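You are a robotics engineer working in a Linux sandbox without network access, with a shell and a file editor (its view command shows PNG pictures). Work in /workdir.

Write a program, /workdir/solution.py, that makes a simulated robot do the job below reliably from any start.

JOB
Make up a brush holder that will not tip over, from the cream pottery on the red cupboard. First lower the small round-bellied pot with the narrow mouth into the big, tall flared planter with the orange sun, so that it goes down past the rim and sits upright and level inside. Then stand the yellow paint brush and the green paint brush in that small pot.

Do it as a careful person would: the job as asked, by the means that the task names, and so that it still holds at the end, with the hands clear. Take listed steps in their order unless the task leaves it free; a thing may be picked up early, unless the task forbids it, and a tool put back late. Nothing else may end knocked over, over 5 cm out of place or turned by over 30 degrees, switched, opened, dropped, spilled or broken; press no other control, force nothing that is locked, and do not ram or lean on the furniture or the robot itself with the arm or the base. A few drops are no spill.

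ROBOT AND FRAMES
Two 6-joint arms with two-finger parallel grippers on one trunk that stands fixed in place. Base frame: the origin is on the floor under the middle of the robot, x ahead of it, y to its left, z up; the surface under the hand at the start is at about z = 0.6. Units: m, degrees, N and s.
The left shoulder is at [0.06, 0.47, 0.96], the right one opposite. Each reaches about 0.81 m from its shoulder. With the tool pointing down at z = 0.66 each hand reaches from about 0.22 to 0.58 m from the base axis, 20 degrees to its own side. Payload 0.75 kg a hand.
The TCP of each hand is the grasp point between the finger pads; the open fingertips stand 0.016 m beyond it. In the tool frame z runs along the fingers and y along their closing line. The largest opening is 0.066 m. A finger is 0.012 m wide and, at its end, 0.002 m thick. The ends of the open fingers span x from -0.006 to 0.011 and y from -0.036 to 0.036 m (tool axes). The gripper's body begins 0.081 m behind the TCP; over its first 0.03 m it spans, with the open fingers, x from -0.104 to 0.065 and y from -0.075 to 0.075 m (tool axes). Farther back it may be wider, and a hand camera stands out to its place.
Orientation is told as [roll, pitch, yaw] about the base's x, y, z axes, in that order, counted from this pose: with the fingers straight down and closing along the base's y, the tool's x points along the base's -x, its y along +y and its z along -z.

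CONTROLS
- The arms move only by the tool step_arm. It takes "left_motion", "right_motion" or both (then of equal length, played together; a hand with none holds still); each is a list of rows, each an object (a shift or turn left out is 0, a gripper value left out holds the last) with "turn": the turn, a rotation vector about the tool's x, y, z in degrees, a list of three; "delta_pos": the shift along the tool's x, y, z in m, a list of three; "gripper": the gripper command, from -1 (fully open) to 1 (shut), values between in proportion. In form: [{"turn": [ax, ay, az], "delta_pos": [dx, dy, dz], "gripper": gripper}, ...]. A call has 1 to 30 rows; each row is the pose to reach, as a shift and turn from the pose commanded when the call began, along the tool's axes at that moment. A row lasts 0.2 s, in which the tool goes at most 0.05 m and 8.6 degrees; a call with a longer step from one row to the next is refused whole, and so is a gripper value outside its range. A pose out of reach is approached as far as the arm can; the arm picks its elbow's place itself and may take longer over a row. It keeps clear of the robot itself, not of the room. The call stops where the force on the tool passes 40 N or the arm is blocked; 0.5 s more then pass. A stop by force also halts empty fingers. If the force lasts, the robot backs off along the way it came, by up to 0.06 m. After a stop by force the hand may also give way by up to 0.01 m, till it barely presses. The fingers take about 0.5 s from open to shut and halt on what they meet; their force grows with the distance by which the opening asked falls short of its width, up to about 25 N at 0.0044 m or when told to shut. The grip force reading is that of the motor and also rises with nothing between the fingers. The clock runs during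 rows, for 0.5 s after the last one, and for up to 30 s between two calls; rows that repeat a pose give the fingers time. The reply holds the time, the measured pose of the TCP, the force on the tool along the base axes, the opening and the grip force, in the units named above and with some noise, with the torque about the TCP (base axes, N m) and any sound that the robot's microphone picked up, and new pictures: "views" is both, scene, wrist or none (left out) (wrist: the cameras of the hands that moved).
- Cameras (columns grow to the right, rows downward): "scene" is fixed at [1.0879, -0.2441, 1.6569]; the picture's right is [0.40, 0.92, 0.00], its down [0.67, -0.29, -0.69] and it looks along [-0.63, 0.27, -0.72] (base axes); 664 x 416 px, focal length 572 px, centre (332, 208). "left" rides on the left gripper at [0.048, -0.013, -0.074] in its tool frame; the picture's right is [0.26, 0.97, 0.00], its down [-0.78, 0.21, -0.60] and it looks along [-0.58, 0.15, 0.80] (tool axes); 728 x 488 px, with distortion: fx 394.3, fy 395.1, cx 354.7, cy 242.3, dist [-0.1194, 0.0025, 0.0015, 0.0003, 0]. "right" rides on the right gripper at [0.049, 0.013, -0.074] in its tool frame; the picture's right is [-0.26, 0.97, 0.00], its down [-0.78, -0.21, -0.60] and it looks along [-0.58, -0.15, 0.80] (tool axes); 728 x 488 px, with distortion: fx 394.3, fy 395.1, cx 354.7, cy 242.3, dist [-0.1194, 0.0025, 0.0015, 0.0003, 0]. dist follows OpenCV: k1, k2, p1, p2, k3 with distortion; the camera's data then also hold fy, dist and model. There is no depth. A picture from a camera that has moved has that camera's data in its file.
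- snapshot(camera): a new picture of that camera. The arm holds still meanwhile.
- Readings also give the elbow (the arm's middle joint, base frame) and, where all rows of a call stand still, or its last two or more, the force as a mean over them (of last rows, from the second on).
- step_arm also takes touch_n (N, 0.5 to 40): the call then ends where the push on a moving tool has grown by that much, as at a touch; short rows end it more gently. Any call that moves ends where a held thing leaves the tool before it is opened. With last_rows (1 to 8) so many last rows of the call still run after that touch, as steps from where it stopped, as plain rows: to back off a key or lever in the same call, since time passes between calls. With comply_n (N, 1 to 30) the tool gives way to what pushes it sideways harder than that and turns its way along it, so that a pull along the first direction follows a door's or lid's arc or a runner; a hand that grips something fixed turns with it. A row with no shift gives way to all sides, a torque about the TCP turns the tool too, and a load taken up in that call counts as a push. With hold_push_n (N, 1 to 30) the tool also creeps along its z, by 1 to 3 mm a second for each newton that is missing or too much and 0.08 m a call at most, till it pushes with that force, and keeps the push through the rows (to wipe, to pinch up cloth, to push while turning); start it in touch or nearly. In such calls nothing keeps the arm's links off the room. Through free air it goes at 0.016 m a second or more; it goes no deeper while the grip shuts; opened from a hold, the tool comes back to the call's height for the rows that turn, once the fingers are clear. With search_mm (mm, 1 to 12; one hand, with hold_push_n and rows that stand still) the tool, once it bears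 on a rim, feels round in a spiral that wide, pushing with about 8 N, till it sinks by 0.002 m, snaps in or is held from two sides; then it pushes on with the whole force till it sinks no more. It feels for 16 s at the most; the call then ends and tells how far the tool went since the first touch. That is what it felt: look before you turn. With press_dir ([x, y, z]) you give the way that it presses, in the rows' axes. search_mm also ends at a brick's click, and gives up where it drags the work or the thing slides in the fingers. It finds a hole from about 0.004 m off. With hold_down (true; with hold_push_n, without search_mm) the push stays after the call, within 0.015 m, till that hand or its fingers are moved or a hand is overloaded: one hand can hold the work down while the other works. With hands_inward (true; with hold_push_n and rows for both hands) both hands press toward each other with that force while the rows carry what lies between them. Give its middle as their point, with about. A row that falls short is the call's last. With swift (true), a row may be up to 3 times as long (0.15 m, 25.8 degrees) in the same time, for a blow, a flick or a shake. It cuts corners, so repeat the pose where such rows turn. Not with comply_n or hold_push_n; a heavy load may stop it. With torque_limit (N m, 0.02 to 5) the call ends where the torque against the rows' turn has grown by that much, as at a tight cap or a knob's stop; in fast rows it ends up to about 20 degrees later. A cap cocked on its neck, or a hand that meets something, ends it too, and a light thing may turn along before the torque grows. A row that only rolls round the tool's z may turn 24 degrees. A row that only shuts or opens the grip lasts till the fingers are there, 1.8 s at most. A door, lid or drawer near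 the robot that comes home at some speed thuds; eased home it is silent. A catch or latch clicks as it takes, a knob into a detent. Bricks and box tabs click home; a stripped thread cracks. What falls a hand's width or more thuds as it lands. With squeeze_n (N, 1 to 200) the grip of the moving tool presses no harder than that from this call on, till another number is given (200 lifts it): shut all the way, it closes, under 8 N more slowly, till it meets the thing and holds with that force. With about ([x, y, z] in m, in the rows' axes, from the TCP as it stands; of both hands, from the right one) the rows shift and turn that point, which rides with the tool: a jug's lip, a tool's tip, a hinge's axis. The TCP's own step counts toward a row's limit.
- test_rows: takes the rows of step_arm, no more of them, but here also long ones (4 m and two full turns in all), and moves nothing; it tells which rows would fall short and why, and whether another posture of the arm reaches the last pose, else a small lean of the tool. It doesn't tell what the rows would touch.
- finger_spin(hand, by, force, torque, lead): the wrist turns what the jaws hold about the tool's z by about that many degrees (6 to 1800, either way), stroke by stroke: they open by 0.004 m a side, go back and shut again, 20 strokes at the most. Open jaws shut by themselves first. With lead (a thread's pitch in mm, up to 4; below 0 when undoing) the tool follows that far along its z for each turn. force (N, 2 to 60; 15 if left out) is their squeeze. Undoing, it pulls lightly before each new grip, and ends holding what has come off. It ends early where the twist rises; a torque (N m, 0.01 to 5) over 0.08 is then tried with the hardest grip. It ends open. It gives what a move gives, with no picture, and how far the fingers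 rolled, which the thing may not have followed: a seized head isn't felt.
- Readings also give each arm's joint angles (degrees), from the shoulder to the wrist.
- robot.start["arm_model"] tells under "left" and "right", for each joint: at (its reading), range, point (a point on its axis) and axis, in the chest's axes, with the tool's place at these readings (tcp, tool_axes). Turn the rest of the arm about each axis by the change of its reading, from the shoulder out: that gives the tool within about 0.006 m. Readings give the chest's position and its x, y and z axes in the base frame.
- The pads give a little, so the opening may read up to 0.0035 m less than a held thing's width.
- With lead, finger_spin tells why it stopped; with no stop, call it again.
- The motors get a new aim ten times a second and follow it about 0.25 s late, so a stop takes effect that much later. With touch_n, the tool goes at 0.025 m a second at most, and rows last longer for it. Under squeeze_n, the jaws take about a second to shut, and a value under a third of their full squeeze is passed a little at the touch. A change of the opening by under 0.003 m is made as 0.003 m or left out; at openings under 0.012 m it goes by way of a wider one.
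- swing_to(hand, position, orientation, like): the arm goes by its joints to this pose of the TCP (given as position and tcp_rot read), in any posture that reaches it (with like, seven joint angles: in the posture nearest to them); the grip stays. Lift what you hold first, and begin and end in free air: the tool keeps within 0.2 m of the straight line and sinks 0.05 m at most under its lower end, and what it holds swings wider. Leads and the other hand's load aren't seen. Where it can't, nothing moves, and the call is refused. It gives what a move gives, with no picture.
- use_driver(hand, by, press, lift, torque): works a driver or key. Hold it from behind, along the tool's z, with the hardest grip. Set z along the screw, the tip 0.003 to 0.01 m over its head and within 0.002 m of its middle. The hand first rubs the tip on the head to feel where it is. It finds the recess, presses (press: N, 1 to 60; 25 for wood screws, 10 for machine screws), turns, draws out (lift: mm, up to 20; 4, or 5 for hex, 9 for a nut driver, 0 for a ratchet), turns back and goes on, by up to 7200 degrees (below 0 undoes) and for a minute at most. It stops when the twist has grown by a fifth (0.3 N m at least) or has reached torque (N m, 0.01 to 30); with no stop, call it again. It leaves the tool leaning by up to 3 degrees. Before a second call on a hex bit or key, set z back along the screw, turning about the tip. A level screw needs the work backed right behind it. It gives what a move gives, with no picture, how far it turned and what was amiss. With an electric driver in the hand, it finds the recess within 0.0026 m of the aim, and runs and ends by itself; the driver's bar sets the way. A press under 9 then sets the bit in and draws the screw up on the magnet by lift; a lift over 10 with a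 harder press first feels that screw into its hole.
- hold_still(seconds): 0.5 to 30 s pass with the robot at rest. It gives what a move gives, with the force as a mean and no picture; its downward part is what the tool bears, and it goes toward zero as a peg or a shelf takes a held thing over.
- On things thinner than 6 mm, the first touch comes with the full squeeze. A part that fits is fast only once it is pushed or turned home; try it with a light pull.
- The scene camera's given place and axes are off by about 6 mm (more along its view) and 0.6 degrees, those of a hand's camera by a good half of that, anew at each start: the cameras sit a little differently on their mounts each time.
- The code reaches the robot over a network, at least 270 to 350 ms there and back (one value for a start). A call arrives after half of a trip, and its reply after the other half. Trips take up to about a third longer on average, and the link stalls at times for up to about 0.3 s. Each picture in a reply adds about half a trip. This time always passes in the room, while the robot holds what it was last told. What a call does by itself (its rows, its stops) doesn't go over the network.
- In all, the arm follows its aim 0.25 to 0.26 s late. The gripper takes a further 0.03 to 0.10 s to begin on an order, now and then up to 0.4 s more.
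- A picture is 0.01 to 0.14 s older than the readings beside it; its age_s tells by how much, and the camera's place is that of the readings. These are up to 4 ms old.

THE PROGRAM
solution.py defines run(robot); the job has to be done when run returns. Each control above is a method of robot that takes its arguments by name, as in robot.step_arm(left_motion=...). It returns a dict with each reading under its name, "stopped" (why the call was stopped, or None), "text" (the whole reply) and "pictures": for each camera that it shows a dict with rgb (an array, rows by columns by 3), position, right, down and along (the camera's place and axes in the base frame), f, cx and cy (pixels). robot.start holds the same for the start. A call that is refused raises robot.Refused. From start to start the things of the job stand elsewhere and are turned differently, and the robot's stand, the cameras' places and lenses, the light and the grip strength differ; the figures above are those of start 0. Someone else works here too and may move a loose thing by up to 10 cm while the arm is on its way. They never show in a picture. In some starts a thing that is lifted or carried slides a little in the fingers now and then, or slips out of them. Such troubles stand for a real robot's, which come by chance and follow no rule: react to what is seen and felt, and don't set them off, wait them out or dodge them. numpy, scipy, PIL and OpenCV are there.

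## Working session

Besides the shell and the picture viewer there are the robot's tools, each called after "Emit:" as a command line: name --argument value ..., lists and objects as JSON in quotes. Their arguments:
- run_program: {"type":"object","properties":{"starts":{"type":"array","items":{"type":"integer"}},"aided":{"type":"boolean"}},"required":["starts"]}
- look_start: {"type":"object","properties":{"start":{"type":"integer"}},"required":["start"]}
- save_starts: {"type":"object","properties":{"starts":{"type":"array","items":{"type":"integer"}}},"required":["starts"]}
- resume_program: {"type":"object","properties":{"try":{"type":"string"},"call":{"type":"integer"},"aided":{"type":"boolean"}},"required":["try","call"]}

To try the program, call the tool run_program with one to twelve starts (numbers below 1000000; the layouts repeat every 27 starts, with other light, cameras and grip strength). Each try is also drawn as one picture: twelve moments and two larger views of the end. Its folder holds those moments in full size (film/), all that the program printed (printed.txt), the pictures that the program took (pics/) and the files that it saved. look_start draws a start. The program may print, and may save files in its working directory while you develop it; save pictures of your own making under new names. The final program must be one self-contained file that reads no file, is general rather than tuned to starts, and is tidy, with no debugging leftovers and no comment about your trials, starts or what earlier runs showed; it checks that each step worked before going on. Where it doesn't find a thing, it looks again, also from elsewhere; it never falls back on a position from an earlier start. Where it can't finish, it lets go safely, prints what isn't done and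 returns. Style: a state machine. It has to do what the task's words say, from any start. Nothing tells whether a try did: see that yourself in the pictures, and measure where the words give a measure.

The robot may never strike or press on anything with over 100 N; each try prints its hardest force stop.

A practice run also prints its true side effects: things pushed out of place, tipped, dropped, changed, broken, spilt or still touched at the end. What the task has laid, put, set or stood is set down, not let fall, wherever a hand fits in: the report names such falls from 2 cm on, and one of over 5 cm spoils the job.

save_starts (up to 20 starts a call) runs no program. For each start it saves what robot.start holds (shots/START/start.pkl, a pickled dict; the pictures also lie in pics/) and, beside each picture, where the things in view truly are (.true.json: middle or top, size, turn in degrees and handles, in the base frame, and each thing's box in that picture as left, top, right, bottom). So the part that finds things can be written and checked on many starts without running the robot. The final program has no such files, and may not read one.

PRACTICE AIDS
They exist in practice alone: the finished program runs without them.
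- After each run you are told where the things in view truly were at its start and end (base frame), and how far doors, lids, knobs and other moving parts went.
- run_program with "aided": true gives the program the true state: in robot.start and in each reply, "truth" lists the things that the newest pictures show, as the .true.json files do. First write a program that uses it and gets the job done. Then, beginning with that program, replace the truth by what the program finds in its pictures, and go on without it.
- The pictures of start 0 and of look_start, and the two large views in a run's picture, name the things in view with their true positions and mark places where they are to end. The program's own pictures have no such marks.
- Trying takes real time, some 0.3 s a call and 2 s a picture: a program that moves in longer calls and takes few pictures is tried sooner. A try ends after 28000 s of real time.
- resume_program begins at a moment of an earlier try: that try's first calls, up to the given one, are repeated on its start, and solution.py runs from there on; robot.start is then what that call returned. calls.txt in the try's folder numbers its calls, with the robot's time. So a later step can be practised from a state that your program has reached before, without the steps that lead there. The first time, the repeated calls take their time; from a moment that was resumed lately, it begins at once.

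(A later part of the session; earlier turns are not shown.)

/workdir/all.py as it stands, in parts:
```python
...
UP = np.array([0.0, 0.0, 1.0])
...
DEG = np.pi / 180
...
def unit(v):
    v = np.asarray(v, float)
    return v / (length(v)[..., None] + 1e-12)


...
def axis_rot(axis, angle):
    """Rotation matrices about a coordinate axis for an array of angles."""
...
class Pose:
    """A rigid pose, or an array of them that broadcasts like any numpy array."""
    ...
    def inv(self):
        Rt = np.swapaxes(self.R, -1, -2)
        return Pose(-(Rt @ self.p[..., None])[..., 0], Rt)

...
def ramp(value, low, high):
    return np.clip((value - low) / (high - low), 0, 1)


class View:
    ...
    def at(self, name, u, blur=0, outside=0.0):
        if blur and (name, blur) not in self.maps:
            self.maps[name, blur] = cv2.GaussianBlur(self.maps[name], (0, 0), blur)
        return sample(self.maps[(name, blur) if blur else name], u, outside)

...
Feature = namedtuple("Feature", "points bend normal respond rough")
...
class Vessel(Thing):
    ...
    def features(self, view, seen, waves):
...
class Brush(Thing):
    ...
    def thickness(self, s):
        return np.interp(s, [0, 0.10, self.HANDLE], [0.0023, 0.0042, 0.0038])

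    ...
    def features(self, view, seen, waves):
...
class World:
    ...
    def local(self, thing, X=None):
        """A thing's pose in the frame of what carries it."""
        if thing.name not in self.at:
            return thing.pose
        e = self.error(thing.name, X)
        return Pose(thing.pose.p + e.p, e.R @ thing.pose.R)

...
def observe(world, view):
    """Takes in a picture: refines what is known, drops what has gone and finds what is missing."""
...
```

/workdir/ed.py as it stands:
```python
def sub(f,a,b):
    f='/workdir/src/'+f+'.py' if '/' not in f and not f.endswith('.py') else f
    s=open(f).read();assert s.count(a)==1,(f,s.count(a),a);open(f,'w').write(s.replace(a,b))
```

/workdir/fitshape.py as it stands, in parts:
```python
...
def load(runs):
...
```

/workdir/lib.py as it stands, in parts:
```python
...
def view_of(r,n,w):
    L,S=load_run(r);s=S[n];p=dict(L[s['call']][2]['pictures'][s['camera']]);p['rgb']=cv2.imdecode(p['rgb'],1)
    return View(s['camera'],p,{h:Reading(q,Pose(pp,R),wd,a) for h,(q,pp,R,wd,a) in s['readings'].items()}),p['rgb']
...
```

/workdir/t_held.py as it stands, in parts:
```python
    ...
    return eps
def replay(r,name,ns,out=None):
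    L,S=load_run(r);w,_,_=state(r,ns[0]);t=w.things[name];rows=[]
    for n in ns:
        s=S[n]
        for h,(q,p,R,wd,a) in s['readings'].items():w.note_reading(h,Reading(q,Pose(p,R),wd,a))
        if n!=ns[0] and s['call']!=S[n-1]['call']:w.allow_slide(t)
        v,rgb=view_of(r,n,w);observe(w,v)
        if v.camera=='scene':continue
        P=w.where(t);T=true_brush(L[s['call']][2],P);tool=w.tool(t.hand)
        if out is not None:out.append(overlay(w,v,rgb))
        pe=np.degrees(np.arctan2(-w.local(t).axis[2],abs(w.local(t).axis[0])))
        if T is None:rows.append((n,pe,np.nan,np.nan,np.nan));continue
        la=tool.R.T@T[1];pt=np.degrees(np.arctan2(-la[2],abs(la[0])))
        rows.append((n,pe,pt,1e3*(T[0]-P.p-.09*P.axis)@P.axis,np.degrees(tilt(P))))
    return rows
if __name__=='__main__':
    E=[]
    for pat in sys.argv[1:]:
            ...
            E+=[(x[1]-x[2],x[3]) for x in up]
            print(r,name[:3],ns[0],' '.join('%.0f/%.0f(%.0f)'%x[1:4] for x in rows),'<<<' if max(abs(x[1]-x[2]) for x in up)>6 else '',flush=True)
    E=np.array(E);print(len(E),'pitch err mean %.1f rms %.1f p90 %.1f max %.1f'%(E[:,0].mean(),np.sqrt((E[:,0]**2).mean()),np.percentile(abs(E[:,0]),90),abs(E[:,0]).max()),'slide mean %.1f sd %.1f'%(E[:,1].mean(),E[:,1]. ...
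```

View /workdir/t.png

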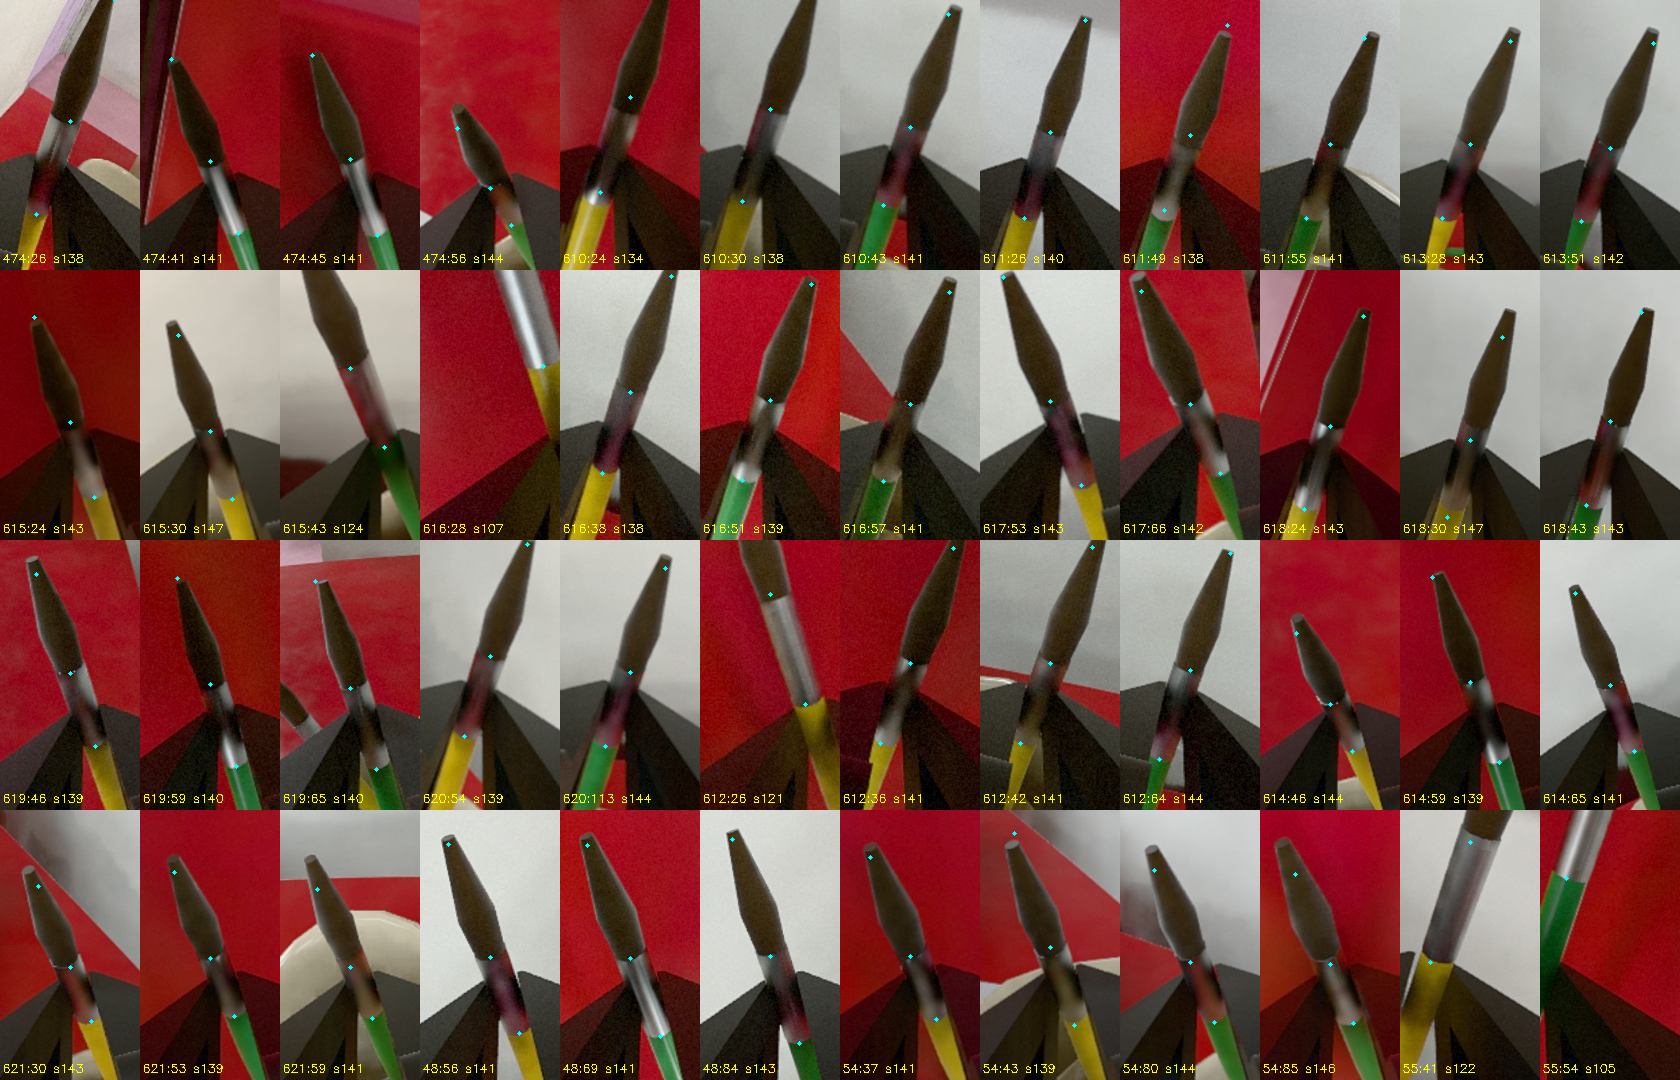

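```bash
cd /workdir && cp -r src /tmp/src_A && python3 - <<'EOF'
import pickle,numpy as np
H=[h for h in pickle.load(open('heads.pkl','rb')) if h[3]>.13]
C=[];B=[]
for r,n,name,st,u,rgb,tl in H:
    p=(u[1]*.55+u[2]*.45).astype(int)
    if p[1]>3:C.append(rgb[p[1]-2:p[1]+3,p[0]-2:p[0]+3].reshape(-1,3).mean(0));B.append(rgb[p[1]-2:p[1]+3,p[0]+40:p[0]+45].reshape(-1,3).mean(0))
C=np.array(C);B=np.array(B);np.set_printoptions(precision=2,suppress=True)
print('R',np.percentile(C[:,0],[0,5,50,95,100]),'G/R',np.percentile(C[:,1]/C[:,0],[0,5,50,95,100]),'B/R',np.percentile(C[:,2]/C[:,0],[0,5,50,95,100]))
print('bg peak',np.percentile(B.max(1),[0,5,25,50,95]),'G/R',np.percentile(B[:,1]/B[:,0],[0,5,25,45,50,75,95]))
EOF
cat > e.py <<'EOF'
s=open('t_held.py').read()
s=s.replace("def replay(r,name,ns,out=None):","PERT=float(os.environ.get('PERT',0));SLIDE=float(os.environ.get('SLIDE',0));BLIND=os.environ.get('BLIND')\ndef replay(r,name,ns,out=None):")
s=s.replace("        v,rgb=view_of(r,n,w);observe(w,v)\n","""        if len(ns)>2 and n==ns[2]:
            L0=w.local(t);c=np.array([.003,0,.013]);R=axis_rot(1,PERT*DEG);w.x[w.at[name]]=0;t.pose=Pose(c+R@(L0.p-c+SLIDE*1e-3*L0.axis),R@L0.R)
        if BLIND and s['camera']=='scene' and n!=ns[0]:continue
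        v,rgb=view_of(r,n,w);observe(w,v)
""")
s=s.replace("if __name__=='__main__':\n    E=[]","if __name__=='__main__':\n    E=[];Q=os.environ.get('Q')")
s=s.replace("            print(r,name[:3],ns[0]","            if not Q or max(abs(x[1]-x[2]) for x in up[1:] or up)>6:print(r,name[:3],ns[0]")
open('t_held.py','w').write(s)
EOF
python3 e.py; cat > hb.sh <<'EOF'
#!/bin/sh
export OMP_NUM_THREADS=1 OPENBLAS_NUM_THREADS=1 Q=1
R="049* 047* 024* 023*"; set -f
(python3 t_held.py $R > h1.txt 2>&1; BLIND=1 PERT=10 python3 t_held.py $R > h3.txt 2>&1) &
(sleep 2; BLIND=1 python3 t_held.py $R > h2.txt 2>&1; BLIND=1 PERT=-10 python3 t_held.py $R > h4.txt 2>&1); wait
for i in 1 2 3 4; do echo "h$i: $(($(wc -l < h$i.txt)-1)) bad; $(tail -1 h$i.txt)"; done
EOF
chmod +x hb.sh; time ./hb.sh
```

```text
R [  7.24  12.23  24.64  34.2  101.4 ] G/R [0.35 0.5  0.67 0.81 0.94] B/R [0.   0.05 0.2  0.39 0.76]
bg peak [ 38.48  84.57 115.48 136.4  197.23] G/R [0.   0.01 0.06 0.27 0.67 1.02 1.03]
h1: 2 bad; 120 pitch err mean -0.7 rms 2.1 p90 2.6 max 9.2 slide mean 5.4 sd 2.6
h2: 4 bad; 120 pitch err mean -2.3 rms 3.6 p90 6.1 max 12.4 slide mean 4.7 sd 4.2
h3: 34 bad; 120 pitch err mean 7.7 rms 8.4 p90 10.8 max 19.8 slide mean 6.4 sd 4.8
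h4: 39 bad; 120 pitch err mean -11.6 rms 12.0 p90 15.0 max 20.7 slide mean 4.1 sd 3.8
real	1m45.596s
user	3m10.893s
sys	0m3.686s
```

```bash
cd /workdir && cat > e.py <<'EOF'
from ed import sub
sub('c_things','''        def tangents(points):
''','''        def point(at, scale):
            brown = np.mean([at("paint", -k * 0.001 * scale) for k in (1, 1.5, 2, 3, 4)], 0)
            rise = np.minimum(at("shade", 2.5), at("shade", 6)) - at("shade", -2.5)
            return np.minimum(rise / 3, 1.5) * ramp(brown, 0.06, 0.15) * ramp(at("shade", -0.002 * scale), 8.5, 7)

        def rough_point(at, _):
            return np.clip(at("shade", 1.5) - at("shade", -1.5), 0, 3) * (at("shade", -2) < 8) / 3

        def tangents(points):
''')
sub('c_things','''        return [Feature(line, None, tangents(line)[:, ::-1] * [1, -1], across, rough_handle),
                Feature(tips, None, tangents(tips) * [[-1], [1]], ends, rough_ends)]
''','''        features = [Feature(line, None, tangents(line)[:, ::-1] * [1, -1], across, rough_handle)]
        if self.hand == view.camera:   # from close by, the ferrule's edge shows on the near side and the point is sharp
            near_side, end = unit(seen.inv().p * [1, 1, 0]), self.LENGTH * UP[None]
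            tips[1] += self.thickness(self.HANDLE) * near_side
            features.append(Feature(end - 0.001 * near_side, None, tangents(end), point, rough_point))
        return features + [Feature(tips, None, tangents(tips) * [[-1], [1]], ends, rough_ends)]
''')
EOF
python3 e.py; ./hb.sh; cat h1.txt h2.txt | cut -c1-120
```

```text
h1: 1 bad; 120 pitch err mean -0.6 rms 2.3 p90 3.1 max 9.4 slide mean 3.9 sd 2.2
h2: 4 bad; 120 pitch err mean -0.1 rms 3.2 p90 4.4 max 11.9 slide mean 3.1 sd 3.8
h3: 35 bad; 120 pitch err mean 8.8 rms 9.6 p90 13.6 max 26.9 slide mean 4.4 sd 5.2
h4: 38 bad; 120 pitch err mean -10.8 rms 11.3 p90 13.9 max 22.9 slide mean 3.3 sd 5.0
024_start54 gre 75 27/26(2) 29/21(6) 30/23(4) 31/22(8) 29/34(8) 29/26(9) <<<
120 pitch err mean -0.6 rms 2.3 p90 3.1 max 9.4 slide mean 3.9 sd 2.2
049_start474 gre 51 27/25(12) 36/33(4) 36/33(4) 36/33(2) 43/33(3) <<<
049_start613 yel 23 15/16(-4) 17/17(5) 20/16(7) 25/16(9) <<<
047_start614 gre 58 8/7(6) 8/16(7) 8/19(6) 8/19(7) 11/19(0) <<<
024_start54 gre 75 27/26(2) 28/21(1) 28/23(2) 28/22(2) 30/34(5) 27/26(2) <<<
120 pitch err mean -0.1 rms 3.2 p90 4.4 max 11.9 slide mean 3.1 sd 3.8
```

```bash
cd /workdir && diff /tmp/src_A/c_things.py src/c_things.py | head -120; diff -rq /tmp/src_A src; cat build.sh
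```

```text
201a202,209
>         def point(at, scale):
>             brown = np.mean([at("paint", -k * 0.001 * scale) for k in (1, 1.5, 2, 3, 4)], 0)
>             rise = np.minimum(at("shade", 2.5), at("shade", 6)) - at("shade", -2.5)
>             return np.minimum(rise / 3, 1.5) * ramp(brown, 0.06, 0.15) * ramp(at("shade", -0.002 * scale), 8.5, 7)
> 
>         def rough_point(at, _):
>             return np.clip(at("shade", 1.5) - at("shade", -1.5), 0, 3) * (at("shade", -2) < 8) / 3
> 
206,207c214,219
<         return [Feature(line, None, tangents(line)[:, ::-1] * [1, -1], across, rough_handle),
<                 Feature(tips, None, tangents(tips) * [[-1], [1]], ends, rough_ends)]
---
>         features = [Feature(line, None, tangents(line)[:, ::-1] * [1, -1], across, rough_handle)]
>         if self.hand == view.camera:   # from close by, the ferrule's edge shows on the near side and the point is sharp
>             near_side, end = unit(seen.inv().p * [1, 1, 0]), self.LENGTH * UP[None]
>             tips[1] += self.thickness(self.HANDLE) * near_side
>             features.append(Feature(end - 0.001 * near_side, None, tangents(end), point, rough_point))
>         return features + [Feature(tips, None, tangents(tips) * [[-1], [1]], ends, rough_ends)]
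Files /tmp/src_A/c_things.py and src/c_things.py differ
#!/bin/sh
# ./build.sh dev ['{"pot":3}'] | final
cd /workdir; if [ "$1" = final ]; then cat src/[a-y]_*.py > solution.py; else cat src/[a-z]_*.py > solution.py; [ -n "$2" ] && sed -i "s/^INJECT = {}   #INJ/INJECT = $2/" solution.py; fi; python3 -m py_compile solution.py && wc -l solution.py
```

```bash
cd /workdir && cp /tmp/src_A/c_things.py src/ && diff -rq /tmp/src_A src; rm -rf old/src_v10; cp -r src old/src_v10 && ./build.sh final && cp solution.py old/final_v10.py && awk 'length>120' solution.py | wc -l && python3 -m pyflakes solution.py 2>&1 | head; diff old/final_v9.py solution.py
```

```text
2463 solution.py
0
python3.13: No module named pyflakes
475c475,476
<         """Marks the fingers in their own camera's picture, where they may mirror the red top."""
---
>         """Marks the fingers in their own camera's picture, where they hide things and may mirror the red top."""
>         clear = np.ones(view.size[::-1], "u1")
479,480c480,483
<             for name in ("red", "bare", "ground"):
<                 cv2.fillPoly(view.maps[name], [np.round(u).astype("i4")], 0)
---
>             cv2.fillPoly(clear, [np.round(u).astype("i4")], 0)
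>         for name in ("red", "bare", "ground"):
>             view.maps[name] *= clear
>         view.maps["from fingers"] = cv2.distanceTransform(clear, cv2.DIST_L2, 5)
754a758,760
>                 if isinstance(thing, Brush) and thing.hand == view.camera:      # it may run behind a finger
>                     in_front = self.local(thing, x).apply(points)[:, 0] > -0.012
>                     ok &= in_front | (view.at("from fingers", u) > 3 + thing.thickness(points[:, 2]) * scale[:, 0])
```

Emit:
run_program --starts '[622,623,624,625,626,627,628,629,630,631,632,633]'

```text
start 622: the program ran to its end; ended at 215 s after 94 calls; force stops 0; side effects: none; picture: runs/050_start622/film.png
truly, at the start (base frame, m): sun pinch pot middle [0.395, 0.147, 0.641], turned -165.0 degrees; sun planter top [0.348, 0.327, 0.607], turned -126.0 degrees; paint brush middle [0.285, 0.026, 0.604], turned -24.0 degrees; paint brush middle [0.484, 0.205, 0.604], turned 131.0 degrees; envelope pack middle [0.464, 0.424, 1.024], turned -45.0 degrees; striped mug middle [0.368, 0.565, 1.051], turned -45.0 degrees; voucher stand middle [0.519, 0.487, 1.105], turned -45.0 degrees; saucer middle [0.618, 0.322, 1.03], turned -53.0 degrees; sun planter middle [0.348, 0.327, 0.657], turned -126.0 degrees; cream bud vase middle [0.618, 0.322, 1.078], turned -53.0 degrees; sun bowl middle [0.52, 0.017, 0.636], turned -65.0 degrees; key bunch middle [0.148, 0.269, 0.61], turned -25.0 degrees; rota sheet middle [0.139, 0.262, 0.601], its own corners [[0.024, 0.328, 0.601], [0.045, 0.169, 0.6], [0.253, 0.197, 0.605], [0.232, 0.355, 0.6]], 100% lying open; doodled cup middle [0.587, -0.134, 0.635], turned -53.0 degrees
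truly, at the end (base frame, m): sun pinch pot middle [0.348, 0.326, 0.648], turned -88.0 degrees; sun planter top [0.348, 0.327, 0.607], turned -126.0 degrees; paint brush middle [0.379, 0.321, 0.702], turned 8.0 degrees; sun cup top [0.348, 0.326, 0.614], turned -88.0 degrees; paint brush middle [0.371, 0.31, 0.691], turned -26.0 degrees; envelope pack middle [0.464, 0.424, 1.024], turned -45.0 degrees; striped mug middle [0.368, 0.565, 1.051], turned -45.0 degrees; voucher stand middle [0.519, 0.487, 1.105], turned -45.0 degrees; cream bud vase middle [0.618, 0.322, 1.078], turned -53.0 degrees; saucer middle [0.618, 0.322, 1.03], turned -53.0 degrees; sun planter middle [0.348, 0.327, 0.656], turned -126.0 degrees
truly, parts that move: red cupboard right door turns from 0 (shut) to 110 (open) degrees: 0 at the start, 0 to 0 on the way, 0 at the end
Done: the pot sits in the planter and both brushes stand in it

start 623: the program ran to its end; ended at 230 s after 97 calls; force stops 0; side effects: none; picture: runs/050_start623/film.png
truly, at the start (base frame, m): sun pinch pot middle [0.413, 0.121, 0.641], turned -53.0 degrees; sun planter top [0.33, 0.241, 0.607], turned -53.0 degrees; paint brush middle [0.378, -0.08, 0.604], turned 164.0 degrees; paint brush middle [0.508, 0.267, 0.604], turned -72.0 degrees; envelope pack middle [0.464, 0.424, 1.024], turned -45.0 degrees; voucher stand middle [0.519, 0.487, 1.105], turned -45.0 degrees; striped mug middle [0.368, 0.566, 1.051], turned -45.0 degrees; saucer middle [0.618, 0.322, 1.03], turned -53.0 degrees; cream bud vase middle [0.618, 0.322, 1.078], turned -53.0 degrees; sun planter middle [0.33, 0.241, 0.657], turned -53.0 degrees; sun bowl middle [0.52, 0.017, 0.636], turned -65.0 degrees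; candle holder middle [0.7, 0.241, 1.039], turned -45.0 degrees; glazed vase middle [0.254, 0.679, 1.086], turned 88.0 degrees; candle middle [0.7, 0.241, 1.135], turned -45.0 degrees; doodled cup middle [0.587, -0.134, 0.635], turned -53.0 degrees; key bunch middle [0.147, 0.269, 0.61], turned -25.0 degrees
truly, at the end (base frame, m): sun pinch pot middle [0.33, 0.238, 0.648], turned 17.0 degrees; sun planter top [0.33, 0.241, 0.607], turned -53.0 degrees; paint brush middle [0.359, 0.236, 0.689], turned -1.0 degrees; sun cup top [0.33, 0.238, 0.614], turned 17.0 degrees; paint brush middle [0.359, 0.225, 0.692], turned -2.0 degrees; envelope pack middle [0.464, 0.424, 1.024], turned -45.0 degrees; striped mug middle [0.368, 0.566, 1.051], turned -45.0 degrees; voucher stand middle [0.519, 0.487, 1.105], turned -45.0 degrees; cream bud vase middle [0.618, 0.322, 1.078], turned -53.0 degrees; saucer middle [0.618, 0.322, 1.03], turned -53.0 degrees
truly, parts that move: red cupboard right door turns from 0 (shut) to 110 (open) degrees: 0 at the start, 0 to 0 on the way, 0 at the end
Setback: the left arm stopped in row 11 (left hand): the held thing left the tool; the commanded pose is now the measured one
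Done: the pot sits in the planter and both brushes stand in it

start 624: the program ran to its end; ended at 189 s after 79 calls; force stops 0; side effects: none; picture: runs/050_start624/film.png
truly, at the start (base frame, m): sun pinch pot middle [0.409, -0.231, 0.641], turned -104.0 degrees; sun planter top [0.464, -0.052, 0.607], turned -67.0 degrees; paint brush middle [0.237, -0.264, 0.604], turned -96.0 degrees; sun cup top [0.409, -0.231, 0.607], turned -104.0 degrees; paint brush middle [0.518, -0.356, 0.604], turned 90.0 degrees; candle holder middle [0.665, -0.375, 1.039], turned -90.0 degrees; saucer middle [0.665, -0.259, 1.03], turned -98.0 degrees; card pack middle [0.662, -0.493, 1.059], turned -90.0 degrees; cream bud vase middle [0.665, -0.259, 1.078], turned -98.0 degrees; card holder middle [0.661, -0.493, 1.072], turned -90.0 degrees; key bunch middle [0.295, 0.036, 0.61], turned -70.0 degrees; sun planter middle [0.464, -0.052, 0.657], turned -67.0 degrees; envelope pack middle [0.628, -0.078, 1.024], turned -90.0 degrees; rota sheet middle [0.283, 0.037, 0.601], its own corners [[0.249, 0.165, 0.601], [0.152, 0.038, 0.6], [0.318, -0.09, 0.605], [0.415, 0.037, 0.6]], 100% lying open; terracotta cup middle [0.625, -0.608, 1.054], turned -98.0 degrees; sun bowl middle [0.379, -0.406, 0.636], turned -110.0 degrees
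truly, at the end (base frame, m): sun pinch pot middle [0.465, -0.049, 0.648], turned -175.0 degrees; sun planter top [0.464, -0.052, 0.607], turned -67.0 degrees; paint brush middle [0.435, -0.035, 0.7], turned 158.0 degrees; sun cup top [0.465, -0.049, 0.614], turned -175.0 degrees; paint brush middle [0.495, -0.047, 0.691], turned 18.0 degrees; candle middle [0.665, -0.375, 1.135], turned -90.0 degrees; candle holder middle [0.665, -0.375, 1.039], turned -90.0 degrees; cream bud vase middle [0.665, -0.259, 1.078], turned -98.0 degrees; saucer middle [0.665, -0.259, 1.03], turned -98.0 degrees; card pack middle [0.662, -0.493, 1.059], turned -90.0 degrees; card holder middle [0.661, -0.493, 1.072], turned -90.0 degrees; terracotta cup middle [0.625, -0.608, 1.054], turned -98.0 degrees
Done: the pot sits in the planter and both brushes stand in it

start 625: the program ran to its end; ended at 276 s after 107 calls; force stops 0; side effects: none; picture: runs/050_start625/film.png
truly, at the start (base frame, m): sun pinch pot middle [0.449, 0.085, 0.641], turned -53.0 degrees; sun planter top [0.365, 0.205, 0.607], turned -53.0 degrees; paint brush middle [0.378, -0.076, 0.604], turned 153.0 degrees; sun cup top [0.449, 0.085, 0.607], turned -53.0 degrees; paint brush middle [0.483, 0.268, 0.604], turned 140.0 degrees; envelope pack middle [0.499, 0.389, 1.024], turned -45.0 degrees; sun planter middle [0.365, 0.205, 0.657], turned -53.0 degrees; saucer middle [0.654, 0.287, 1.03], turned -53.0 degrees; voucher stand middle [0.554, 0.451, 1.105], turned -45.0 degrees; striped mug middle [0.403, 0.53, 1.051], turned -45.0 degrees; cream bud vase middle [0.654, 0.287, 1.078], turned -53.0 degrees; key bunch middle [0.183, 0.234, 0.61], turned -25.0 degrees;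 candle holder middle [0.736, 0.205, 1.039], turned -45.0 degrees; sun bowl middle [0.555, -0.019, 0.636], turned -65.0 degrees; rota sheet middle [0.174, 0.227, 0.601], its own corners [[0.06, 0.292, 0.601], [0.08, 0.134, 0.6], [0.289, 0.161, 0.605], [0.267, 0.32, 0.6]], 100% lying open; candle middle [0.736, 0.205, 1.135], turned -45.0 degrees
truly, at the end (base frame, m): sun pinch pot middle [0.368, 0.203, 0.648], turned -24.0 degrees; sun planter top [0.365, 0.205, 0.607], turned -53.0 degrees; paint brush middle [0.34, 0.194, 0.689], turned -164.0 degrees; sun cup top [0.368, 0.203, 0.614], turned -24.0 degrees; paint brush middle [0.343, 0.186, 0.692], turned -164.0 degrees; striped mug middle [0.403, 0.53, 1.051], turned -45.0 degrees; envelope pack middle [0.499, 0.389, 1.024], turned -45.0 degrees; glazed vase middle [0.29, 0.643, 1.086], turned 88.0 degrees; voucher stand middle [0.554, 0.451, 1.105], turned -45.0 degrees; glazed pinch pot middle [0.205, 0.728, 1.051], turned -126.0 degrees; cream bud vase middle [0.654, 0.287, 1.078], turned -53.0 degrees; saucer middle [0.654, 0.287, 1.03], turned -53.0 degrees
truly, parts that move: red cupboard right door turns from 0 (shut) to 110 (open) degrees: 0 at the start, 0 to 0 on the way, 0 at the end
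Done: the pot sits in the planter and both brushes stand in it

start 626: the program ran to its end; ended at 190 s after 80 calls; force stops 0; side effects: none; picture: runs/050_start626/film.png
truly, at the start (base frame, m): sun pinch pot middle [0.351, -0.194, 0.641], turned -168.0 degrees; sun planter top [0.465, 0.008, 0.607], turned -169.0 degrees; paint brush middle [0.265, -0.209, 0.604], turned -98.0 degrees; paint brush middle [0.503, -0.306, 0.604], turned 99.0 degrees; sun bowl middle [0.379, -0.356, 0.636], turned -110.0 degrees; doodled cup middle [0.32, -0.51, 0.635], turned -98.0 degrees; sun planter middle [0.465, 0.008, 0.657], turned -169.0 degrees; key bunch middle [0.295, 0.086, 0.61], turned -70.0 degrees; rota sheet middle [0.283, 0.087, 0.601], its own corners [[0.249, 0.215, 0.601], [0.152, 0.088, 0.6], [0.318, -0.04, 0.605], [0.415, 0.087, 0.6]], 100% lying open; envelope pack middle [0.628, -0.028, 1.024], turned -90.0 degrees; candle holder middle [0.665, -0.325, 1.039], turned -90.0 degrees; saucer middle [0.665, -0.209, 1.03], turned -98.0 degrees; cream bud vase middle [0.665, -0.209, 1.078], turned -98.0 degrees
truly, at the end (base frame, m): sun pinch pot middle [0.468, 0.011, 0.648], turned 122.0 degrees; sun planter top [0.465, 0.008, 0.607], turned -170.0 degrees; paint brush middle [0.442, 0.027, 0.69], turned 157.0 degrees; sun cup top [0.468, 0.011, 0.614], turned 122.0 degrees; paint brush middle [0.498, 0.011, 0.691], turned 15.0 degrees; candle middle [0.665, -0.325, 1.135], turned -90.0 degrees; candle holder middle [0.665, -0.325, 1.039], turned -90.0 degrees; card pack middle [0.662, -0.443, 1.059], turned -90.0 degrees; card holder middle [0.661, -0.443, 1.072], turned -90.0 degrees; terracotta cup middle [0.625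, -0.558, 1.054], turned -98.0 degrees; cream bud vase middle [0.665, -0.209, 1.078], turned -98.0 degrees; saucer middle [0.665, -0.209, 1.03], turned -98.0 degrees
Done: the pot sits in the planter and both brushes stand in it

start 627: the program ran to its end; ended at 283 s after 121 calls; force stops 0; side effects: none; picture: runs/050_start627/film.png
truly, at the start (base frame, m): sun pinch pot middle [0.484, 0.05, 0.641], turned -53.0 degrees; sun planter top [0.409, 0.307, 0.607], turned 151.0 degrees; paint brush middle [0.382, -0.058, 0.604], turned -36.0 degrees; paint brush middle [0.547, 0.141, 0.604], turned -46.0 degrees; envelope pack middle [0.535, 0.354, 1.024], turned -45.0 degrees; striped mug middle [0.439, 0.495, 1.051], turned -45.0 degrees; voucher stand middle [0.59, 0.416, 1.105], turned -45.0 degrees; saucer middle [0.689, 0.251, 1.03], turned -53.0 degrees; sun planter middle [0.409, 0.307, 0.657], turned 151.0 degrees; cream bud vase middle [0.689, 0.251, 1.078], turned -53.0 degrees; sun bowl middle [0.591, -0.054, 0.636], turned -65.0 degrees; glazed vase middle [0.325, 0.608, 1.086], turned 88.0 degrees; key bunch middle [0.218, 0.198, 0.61], turned -25.0 degrees; rota sheet middle [0.209, 0.191, 0.601], its own corners [[0.095, 0.257, 0.601], [0.116, 0.099, 0.6], [0.324, 0.126, 0.605], [0.303, 0.284, 0.6]], 100% lying open; doodled cup middle [0.658, -0.205, 0.635], turned -53.0 degrees; candle holder middle [0.771, 0.17, 1.039], turned -45.0 degrees
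truly, at the end (base frame, m): sun pinch pot middle [0.41, 0.305, 0.648], turned -2.0 degrees; sun planter top [0.409, 0.307, 0.607], turned 150.0 degrees; paint brush middle [0.384, 0.318, 0.689], turned 150.0 degrees; sun cup top [0.41, 0.305, 0.614], turned -2.0 degrees; paint brush middle [0.44, 0.296, 0.692], turned 5.0 degrees; striped mug middle [0.439, 0.495, 1.051], turned -45.0 degrees; glazed vase middle [0.325, 0.608, 1.086], turned 88.0 degrees; envelope pack middle [0.535, 0.354, 1.024], turned -45.0 degrees; voucher stand middle [0.59, 0.416, 1.105], turned -45.0 degrees; glazed pinch pot middle [0.24, 0.693, 1.051], turned -126.0 degrees; glazed beaker middle [0.163, 0.771, 1.066], turned -98.0 degrees; cream bud vase middle [0.689, 0.251, 1.078], turned -53.0 degrees; saucer middle [0.689, 0.251, 1.03], turned -53.0 degrees
truly, parts that move: red cupboard right door turns from 0 (shut) to 110 (open) degrees: 0 at the start, 0 to 0 on the way, 0 at the end
Done: the pot sits in the planter and both brushes stand in it

start 628: the program ran to its end; ended at 361 s after 147 calls; force stops 0; side effects: none; picture: runs/050_start628/film.png
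truly, at the start (base frame, m): sun pinch pot middle [0.378, -0.057, 0.641], turned -98.0 degrees; sun planter top [0.505, 0.166, 0.607], turned -55.0 degrees; paint brush middle [0.261, -0.123, 0.604], turned -94.0 degrees; sun cup top [0.378, -0.057, 0.607], turned -98.0 degrees; paint brush middle [0.513, -0.164, 0.604], turned -109.0 degrees; terracotta cup middle [0.625, -0.408, 1.054], turned -98.0 degrees; card pack middle [0.662, -0.293, 1.059], turned -90.0 degrees; card holder middle [0.661, -0.293, 1.072], turned -90.0 degrees; candle holder middle [0.665, -0.175, 1.039], turned -90.0 degrees; candle middle [0.665, -0.175, 1.135], turned -90.0 degrees; envelope pack middle [0.628, 0.122, 1.024], turned -90.0 degrees; pink bud vase middle [0.69, -0.483, 1.096], turned -98.0 degrees; saucer middle [0.665, -0.059, 1.03], turned -98.0 degrees; cream bud vase middle [0.665, -0.059, 1.078], turned -98.0 degrees; voucher stand middle [0.711, 0.127, 1.105], turned -90.0 degrees; striped mug middle [0.66, 0.29, 1.051], turned -90.0 degrees
truly, at the end (base frame, m): sun pinch pot middle [0.506, 0.165, 0.648], turned -91.0 degrees; sun planter top [0.505, 0.166, 0.607], turned -55.0 degrees; paint brush middle [0.493, 0.192, 0.689], turned 107.0 degrees; sun cup top [0.506, 0.165, 0.614], turned -91.0 degrees; paint brush middle [0.508, 0.135, 0.691], turned -98.0 degrees; striped mug middle [0.66, 0.29, 1.051], turned -90.0 degrees; glazed vase middle [0.66, 0.45, 1.086], turned 43.0 degrees; envelope pack middle [0.628, 0.122, 1.024], turned -90.0 degrees
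Done: the pot sits in the planter and both brushes stand in it

start 629: the program ran to its end; ended at 346 s after 146 calls; force stops 0; side effects: none; picture: runs/050_start629/film.png
truly, at the start (base frame, m): sun pinch pot middle [0.473, -0.11, 0.641], turned -175.0 degrees; sun planter top [0.556, 0.073, 0.607], turned 175.0 degrees; paint brush middle [0.259, -0.198, 0.604], turned 93.0 degrees; paint brush middle [0.59, -0.205, 0.604], turned -60.0 degrees; terracotta cup middle [0.675, -0.458, 1.054], turned -98.0 degrees; card pack middle [0.712, -0.343, 1.059], turned -90.0 degrees; card holder middle [0.711, -0.343, 1.072], turned -90.0 degrees; envelope pack middle [0.678, 0.072, 1.024], turned -90.0 degrees; candle holder middle [0.715, -0.225, 1.039], turned -90.0 degrees; candle middle [0.715, -0.225, 1.135], turned -90.0 degrees; sun planter middle [0.556, 0.073, 0.657], turned 175.0 degrees; pink bud vase middle [0.74, -0.533, 1.096], turned -98.0 degrees; key bunch middle [0.345, 0.186, 0.61], turned -70.0 degrees; saucer middle [0.715, -0.109, 1.03], turned -98.0 degrees; rota sheet middle [0.333, 0.187, 0.601], its own corners [[0.299, 0.315, 0.601], [0.202, 0.188, 0.6], [0.368, 0.06, 0.605], [0.465, 0.187, 0.6]], 100% lying open; cream bud vase middle [0.715, -0.109, 1.078], turned -98.0 degrees
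truly, at the end (base frame, m): sun pinch pot middle [0.533, 0.077, 0.648], turned -48.0 degrees; sun planter top [0.53, 0.08, 0.607], turned 169.0 degrees; paint brush middle [0.523, 0.049, 0.689], turned -102.0 degrees; sun cup top [0.533, 0.077, 0.614], turned -48.0 degrees; paint brush middle [0.541, 0.105, 0.69], turned 83.0 degrees; terracotta cup middle [0.675, -0.458, 1.054], turned -98.0 degrees
truly, parts that move: red cupboard right door turns from 0 (shut) to 110 (open) degrees: 0 at the start, 0 to 0 on the way, 0 at the end
Done: the pot sits in the planter and both brushes stand in it

start 630: the program ran to its end; ended at 203 s after 80 calls; force stops 0; side effects: none; picture: runs/050_start630/film.png
truly, at the start (base frame, m): sun pinch pot middle [0.378, -0.307, 0.641], turned -98.0 degrees; paint brush middle [0.239, -0.219, 0.604], turned 47.0 degrees; sun cup top [0.378, -0.307, 0.607], turned -98.0 degrees; paint brush middle [0.514, -0.396, 0.604], turned -100.0 degrees; key bunch middle [0.295, -0.014, 0.61], turned -70.0 degrees; rota sheet middle [0.283, -0.013, 0.601], its own corners [[0.249, 0.115, 0.601], [0.152, -0.012, 0.6], [0.318, -0.14, 0.605], [0.415, -0.013, 0.6]], 100% lying open; sun planter middle [0.486, -0.104, 0.657], turned 104.0 degrees; candle holder middle [0.665, -0.425, 1.039], turned -90.0 degrees; saucer middle [0.665, -0.309, 1.03], turned -98.0 degrees; cream bud vase middle [0.665, -0.309, 1.078], turned -98.0 degrees; candle middle [0.665, -0.425, 1.135], turned -90.0 degrees; card pack middle [0.662, -0.543, 1.059], turned -90.0 degrees; card holder middle [0.661, -0.543, 1.072], turned -90.0 degrees; envelope pack middle [0.628, -0.128, 1.024], turned -90.0 degrees; sun bowl middle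 [0.379, -0.456, 0.636], turned -110.0 degrees; terracotta cup middle [0.625, -0.658, 1.054], turned -98.0 degrees
truly, at the end (base frame, m): sun pinch pot middle [0.488, -0.101, 0.648], turned -158.0 degrees; paint brush middle [0.502, -0.075, 0.689], turned 62.0 degrees; paint brush middle [0.471, -0.127, 0.692], turned -103.0 degrees; cream bud vase middle [0.665, -0.309, 1.078], turned -98.0 degrees; saucer middle [0.665, -0.309, 1.03], turned -98.0 degrees; candle middle [0.665, -0.425, 1.135], turned -90.0 degrees; candle holder middle [0.665, -0.425, 1.039], turned -90.0 degrees; envelope pack middle [0.628, -0.128, 1.024], turned -90.0 degrees; card pack middle [0.662, -0.543, 1.059], turned -90.0 degrees; card holder middle [0.661, -0.543, 1.072], turned -90.0 degrees
Done: the pot sits in the planter and both brushes stand in it

start 631: the program ran to its end; ended at 241 s after 98 calls; force stops 0; side effects: none; picture: runs/050_start631/film.png
truly, at the start (base frame, m): sun pinch pot middle [0.484, 0.05, 0.641], turned -53.0 degrees; sun planter top [0.382, 0.273, 0.607], turned 59.0 degrees; paint brush middle [0.443, -0.159, 0.604], turned 156.0 degrees; paint brush middle [0.546, 0.181, 0.604], turned -180.0 degrees; envelope pack middle [0.535, 0.354, 1.024], turned -45.0 degrees; striped mug middle [0.439, 0.495, 1.051], turned -45.0 degrees; voucher stand middle [0.59, 0.416, 1.105], turned -45.0 degrees; saucer middle [0.689, 0.251, 1.03], turned -53.0 degrees; cream bud vase middle [0.689, 0.251, 1.078], turned -53.0 degrees; glazed vase middle [0.325, 0.608, 1.086], turned 88.0 degrees; candle holder middle [0.771, 0.17, 1.039], turned -45.0 degrees; sun planter middle [0.382, 0.273, 0.657], turned 59.0 degrees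; candle middle [0.771, 0.17, 1.135], turned -45.0 degrees; sun bowl middle [0.591, -0.054, 0.636], turned -65.0 degrees
truly, at the end (base frame, m): sun pinch pot middle [0.387, 0.272, 0.648], turned 87.0 degrees; sun planter top [0.387, 0.275, 0.607], turned 61.0 degrees; paint brush middle [0.364, 0.289, 0.69], turned 143.0 degrees; sun cup top [0.387, 0.272, 0.614], turned 87.0 degrees; paint brush middle [0.414, 0.257, 0.692], turned -8.0 degrees; striped mug middle [0.439, 0.495, 1.051], turned -45.0 degrees; glazed vase middle [0.325, 0.608, 1.086], turned 88.0 degrees; envelope pack middle [0.535, 0.354, 1.024], turned -45.0 degrees; voucher stand middle [0.59, 0.416, 1.105], turned -45.0 degrees; cream bud vase middle [0.689, 0.251, 1.078], turned -53.0 degrees; saucer middle [0.689, 0.251, 1.03], turned -53.0 degrees
truly, parts that move: red cupboard right door turns from 0 (shut) to 110 (open) degrees: 0 at the start, 0 to 0 on the way, 0 at the end
Done: the pot sits in the planter and both brushes stand in it

start 632: the program ran to its end; ended at 269 s after 108 calls; force stops 0; side effects: none; picture: runs/050_start632/film.png
truly, at the start (base frame, m): sun pinch pot middle [0.496, 0.128, 0.641], turned 135.0 degrees; sun planter top [0.337, 0.158, 0.607], turned 44.0 degrees; paint brush middle [0.432, -0.088, 0.604], turned 138.0 degrees; paint brush middle [0.465, 0.272, 0.604], turned -50.0 degrees; envelope pack middle [0.499, 0.389, 1.024], turned -45.0 degrees; striped mug middle [0.403, 0.53, 1.051], turned -45.0 degrees; voucher stand middle [0.554, 0.451, 1.105], turned -45.0 degrees; saucer middle [0.654, 0.287, 1.03], turned -53.0 degrees; cream bud vase middle [0.654, 0.287, 1.078], turned -53.0 degrees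; sun planter middle [0.337, 0.158, 0.657], turned 44.0 degrees; glazed vase middle [0.29, 0.643, 1.086], turned 88.0 degrees; candle holder middle [0.736, 0.205, 1.039], turned -45.0 degrees; sun bowl middle [0.555, -0.019, 0.636], turned -65.0 degrees; key bunch middle [0.183, 0.234, 0.61], turned -25.0 degrees; candle middle [0.736, 0.205, 1.135], turned -45.0 degrees; rota sheet middle [0.174, 0.227, 0.601], its own corners [[0.06, 0.292, 0.601], [0.08, 0.134, 0.6], [0.289, 0.161, 0.601], [0.267, 0.32, 0.6]], 100% lying open
truly, at the end (base frame, m): sun pinch pot middle [0.339, 0.154, 0.648], turned 141.0 degrees; paint brush middle [0.311, 0.161, 0.689], turned 169.0 degrees; sun cup top [0.339, 0.154, 0.614], turned 141.0 degrees; paint brush middle [0.362, 0.173, 0.694], turned 65.0 degrees; striped mug middle [0.403, 0.53, 1.051], turned -45.0 degrees; envelope pack middle [0.499, 0.389, 1.024], turned -45.0 degrees; glazed vase middle [0.29, 0.643, 1.086], turned 88.0 degrees; voucher stand middle [0.554, 0.451, 1.105], turned -45.0 degrees; cream bud vase middle [0.654, 0.287, 1.078], turned -53.0 degrees; saucer middle [0.654, 0.287, 1.03], turned -53.0 degrees
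truly, parts that move: red cupboard right door turns from 0 (shut) to 110 (open) degrees: 0 at the start, 0 to 0 on the way, 0 at the end
Done: the pot sits in the planter and both brushes stand in it

start 633: the program ran to its end; ended at 392 s after 150 calls; force stops 0; side effects: none; picture: runs/050_start633/film.png
truly, at the start (base frame, m): sun pinch pot middle [0.484, 0.05, 0.641], turned -53.0 degrees; sun planter top [0.4, 0.17, 0.607], turned -53.0 degrees; paint brush middle [0.366, -0.045, 0.604], turned -37.0 degrees; paint brush middle [0.546, 0.168, 0.604], turned -49.0 degrees; envelope pack middle [0.535, 0.354, 1.024], turned -45.0 degrees; striped mug middle [0.439, 0.495, 1.051], turned -45.0 degrees; voucher stand middle [0.59, 0.416, 1.105], turned -45.0 degrees; saucer middle [0.689, 0.251, 1.03], turned -53.0 degrees; cream bud vase middle [0.689, 0.251, 1.078], turned -53.0 degrees; sun planter middle [0.4, 0.17, 0.657], turned -53.0 degrees; candle holder middle [0.771, 0.17, 1.039], turned -45.0 degrees; sun bowl middle [0.591, -0.054, 0.636], turned -65.0 degrees; key bunch middle [0.218, 0.198, 0.61], turned -25.0 degrees; rota sheet middle [0.209, 0.191, 0.601], its own corners [[0.095, 0.257, 0.601], [0.116, 0.099, 0.6], [0.324, 0.126, 0.605], [0.303, 0.284, 0.6]], 100% lying open
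truly, at the end (base frame, m): sun pinch pot middle [0.385, 0.133, 0.648], turned -135.0 degrees; paint brush middle [0.356, 0.126, 0.69], turned -157.0 degrees; sun cup top [0.385, 0.133, 0.614], turned -135.0 degrees; paint brush middle [0.392, 0.162, 0.691], turned 91.0 degrees; envelope pack middle [0.535, 0.354, 1.024], turned -45.0 degrees; voucher stand middle [0.59, 0.416, 1.105], turned -45.0 degrees; cream bud vase middle [0.689, 0.251, 1.078], turned -53.0 degrees
truly, parts that move: red cupboard right door turns from 0 (shut) to 110 (open) degrees: 0 at the start, 0 to 0 on the way, 0 at the end; red cupboard left door turns from 0 (shut) to 110 (open) degrees: 0 at the start, 0 to 0 on the way, 0 at the end
Setback: the right arm stopped in row 9 (right hand): the held thing left the tool; the commanded pose is now the measured one
Done: the pot sits in the planter and both brushes stand in it
```

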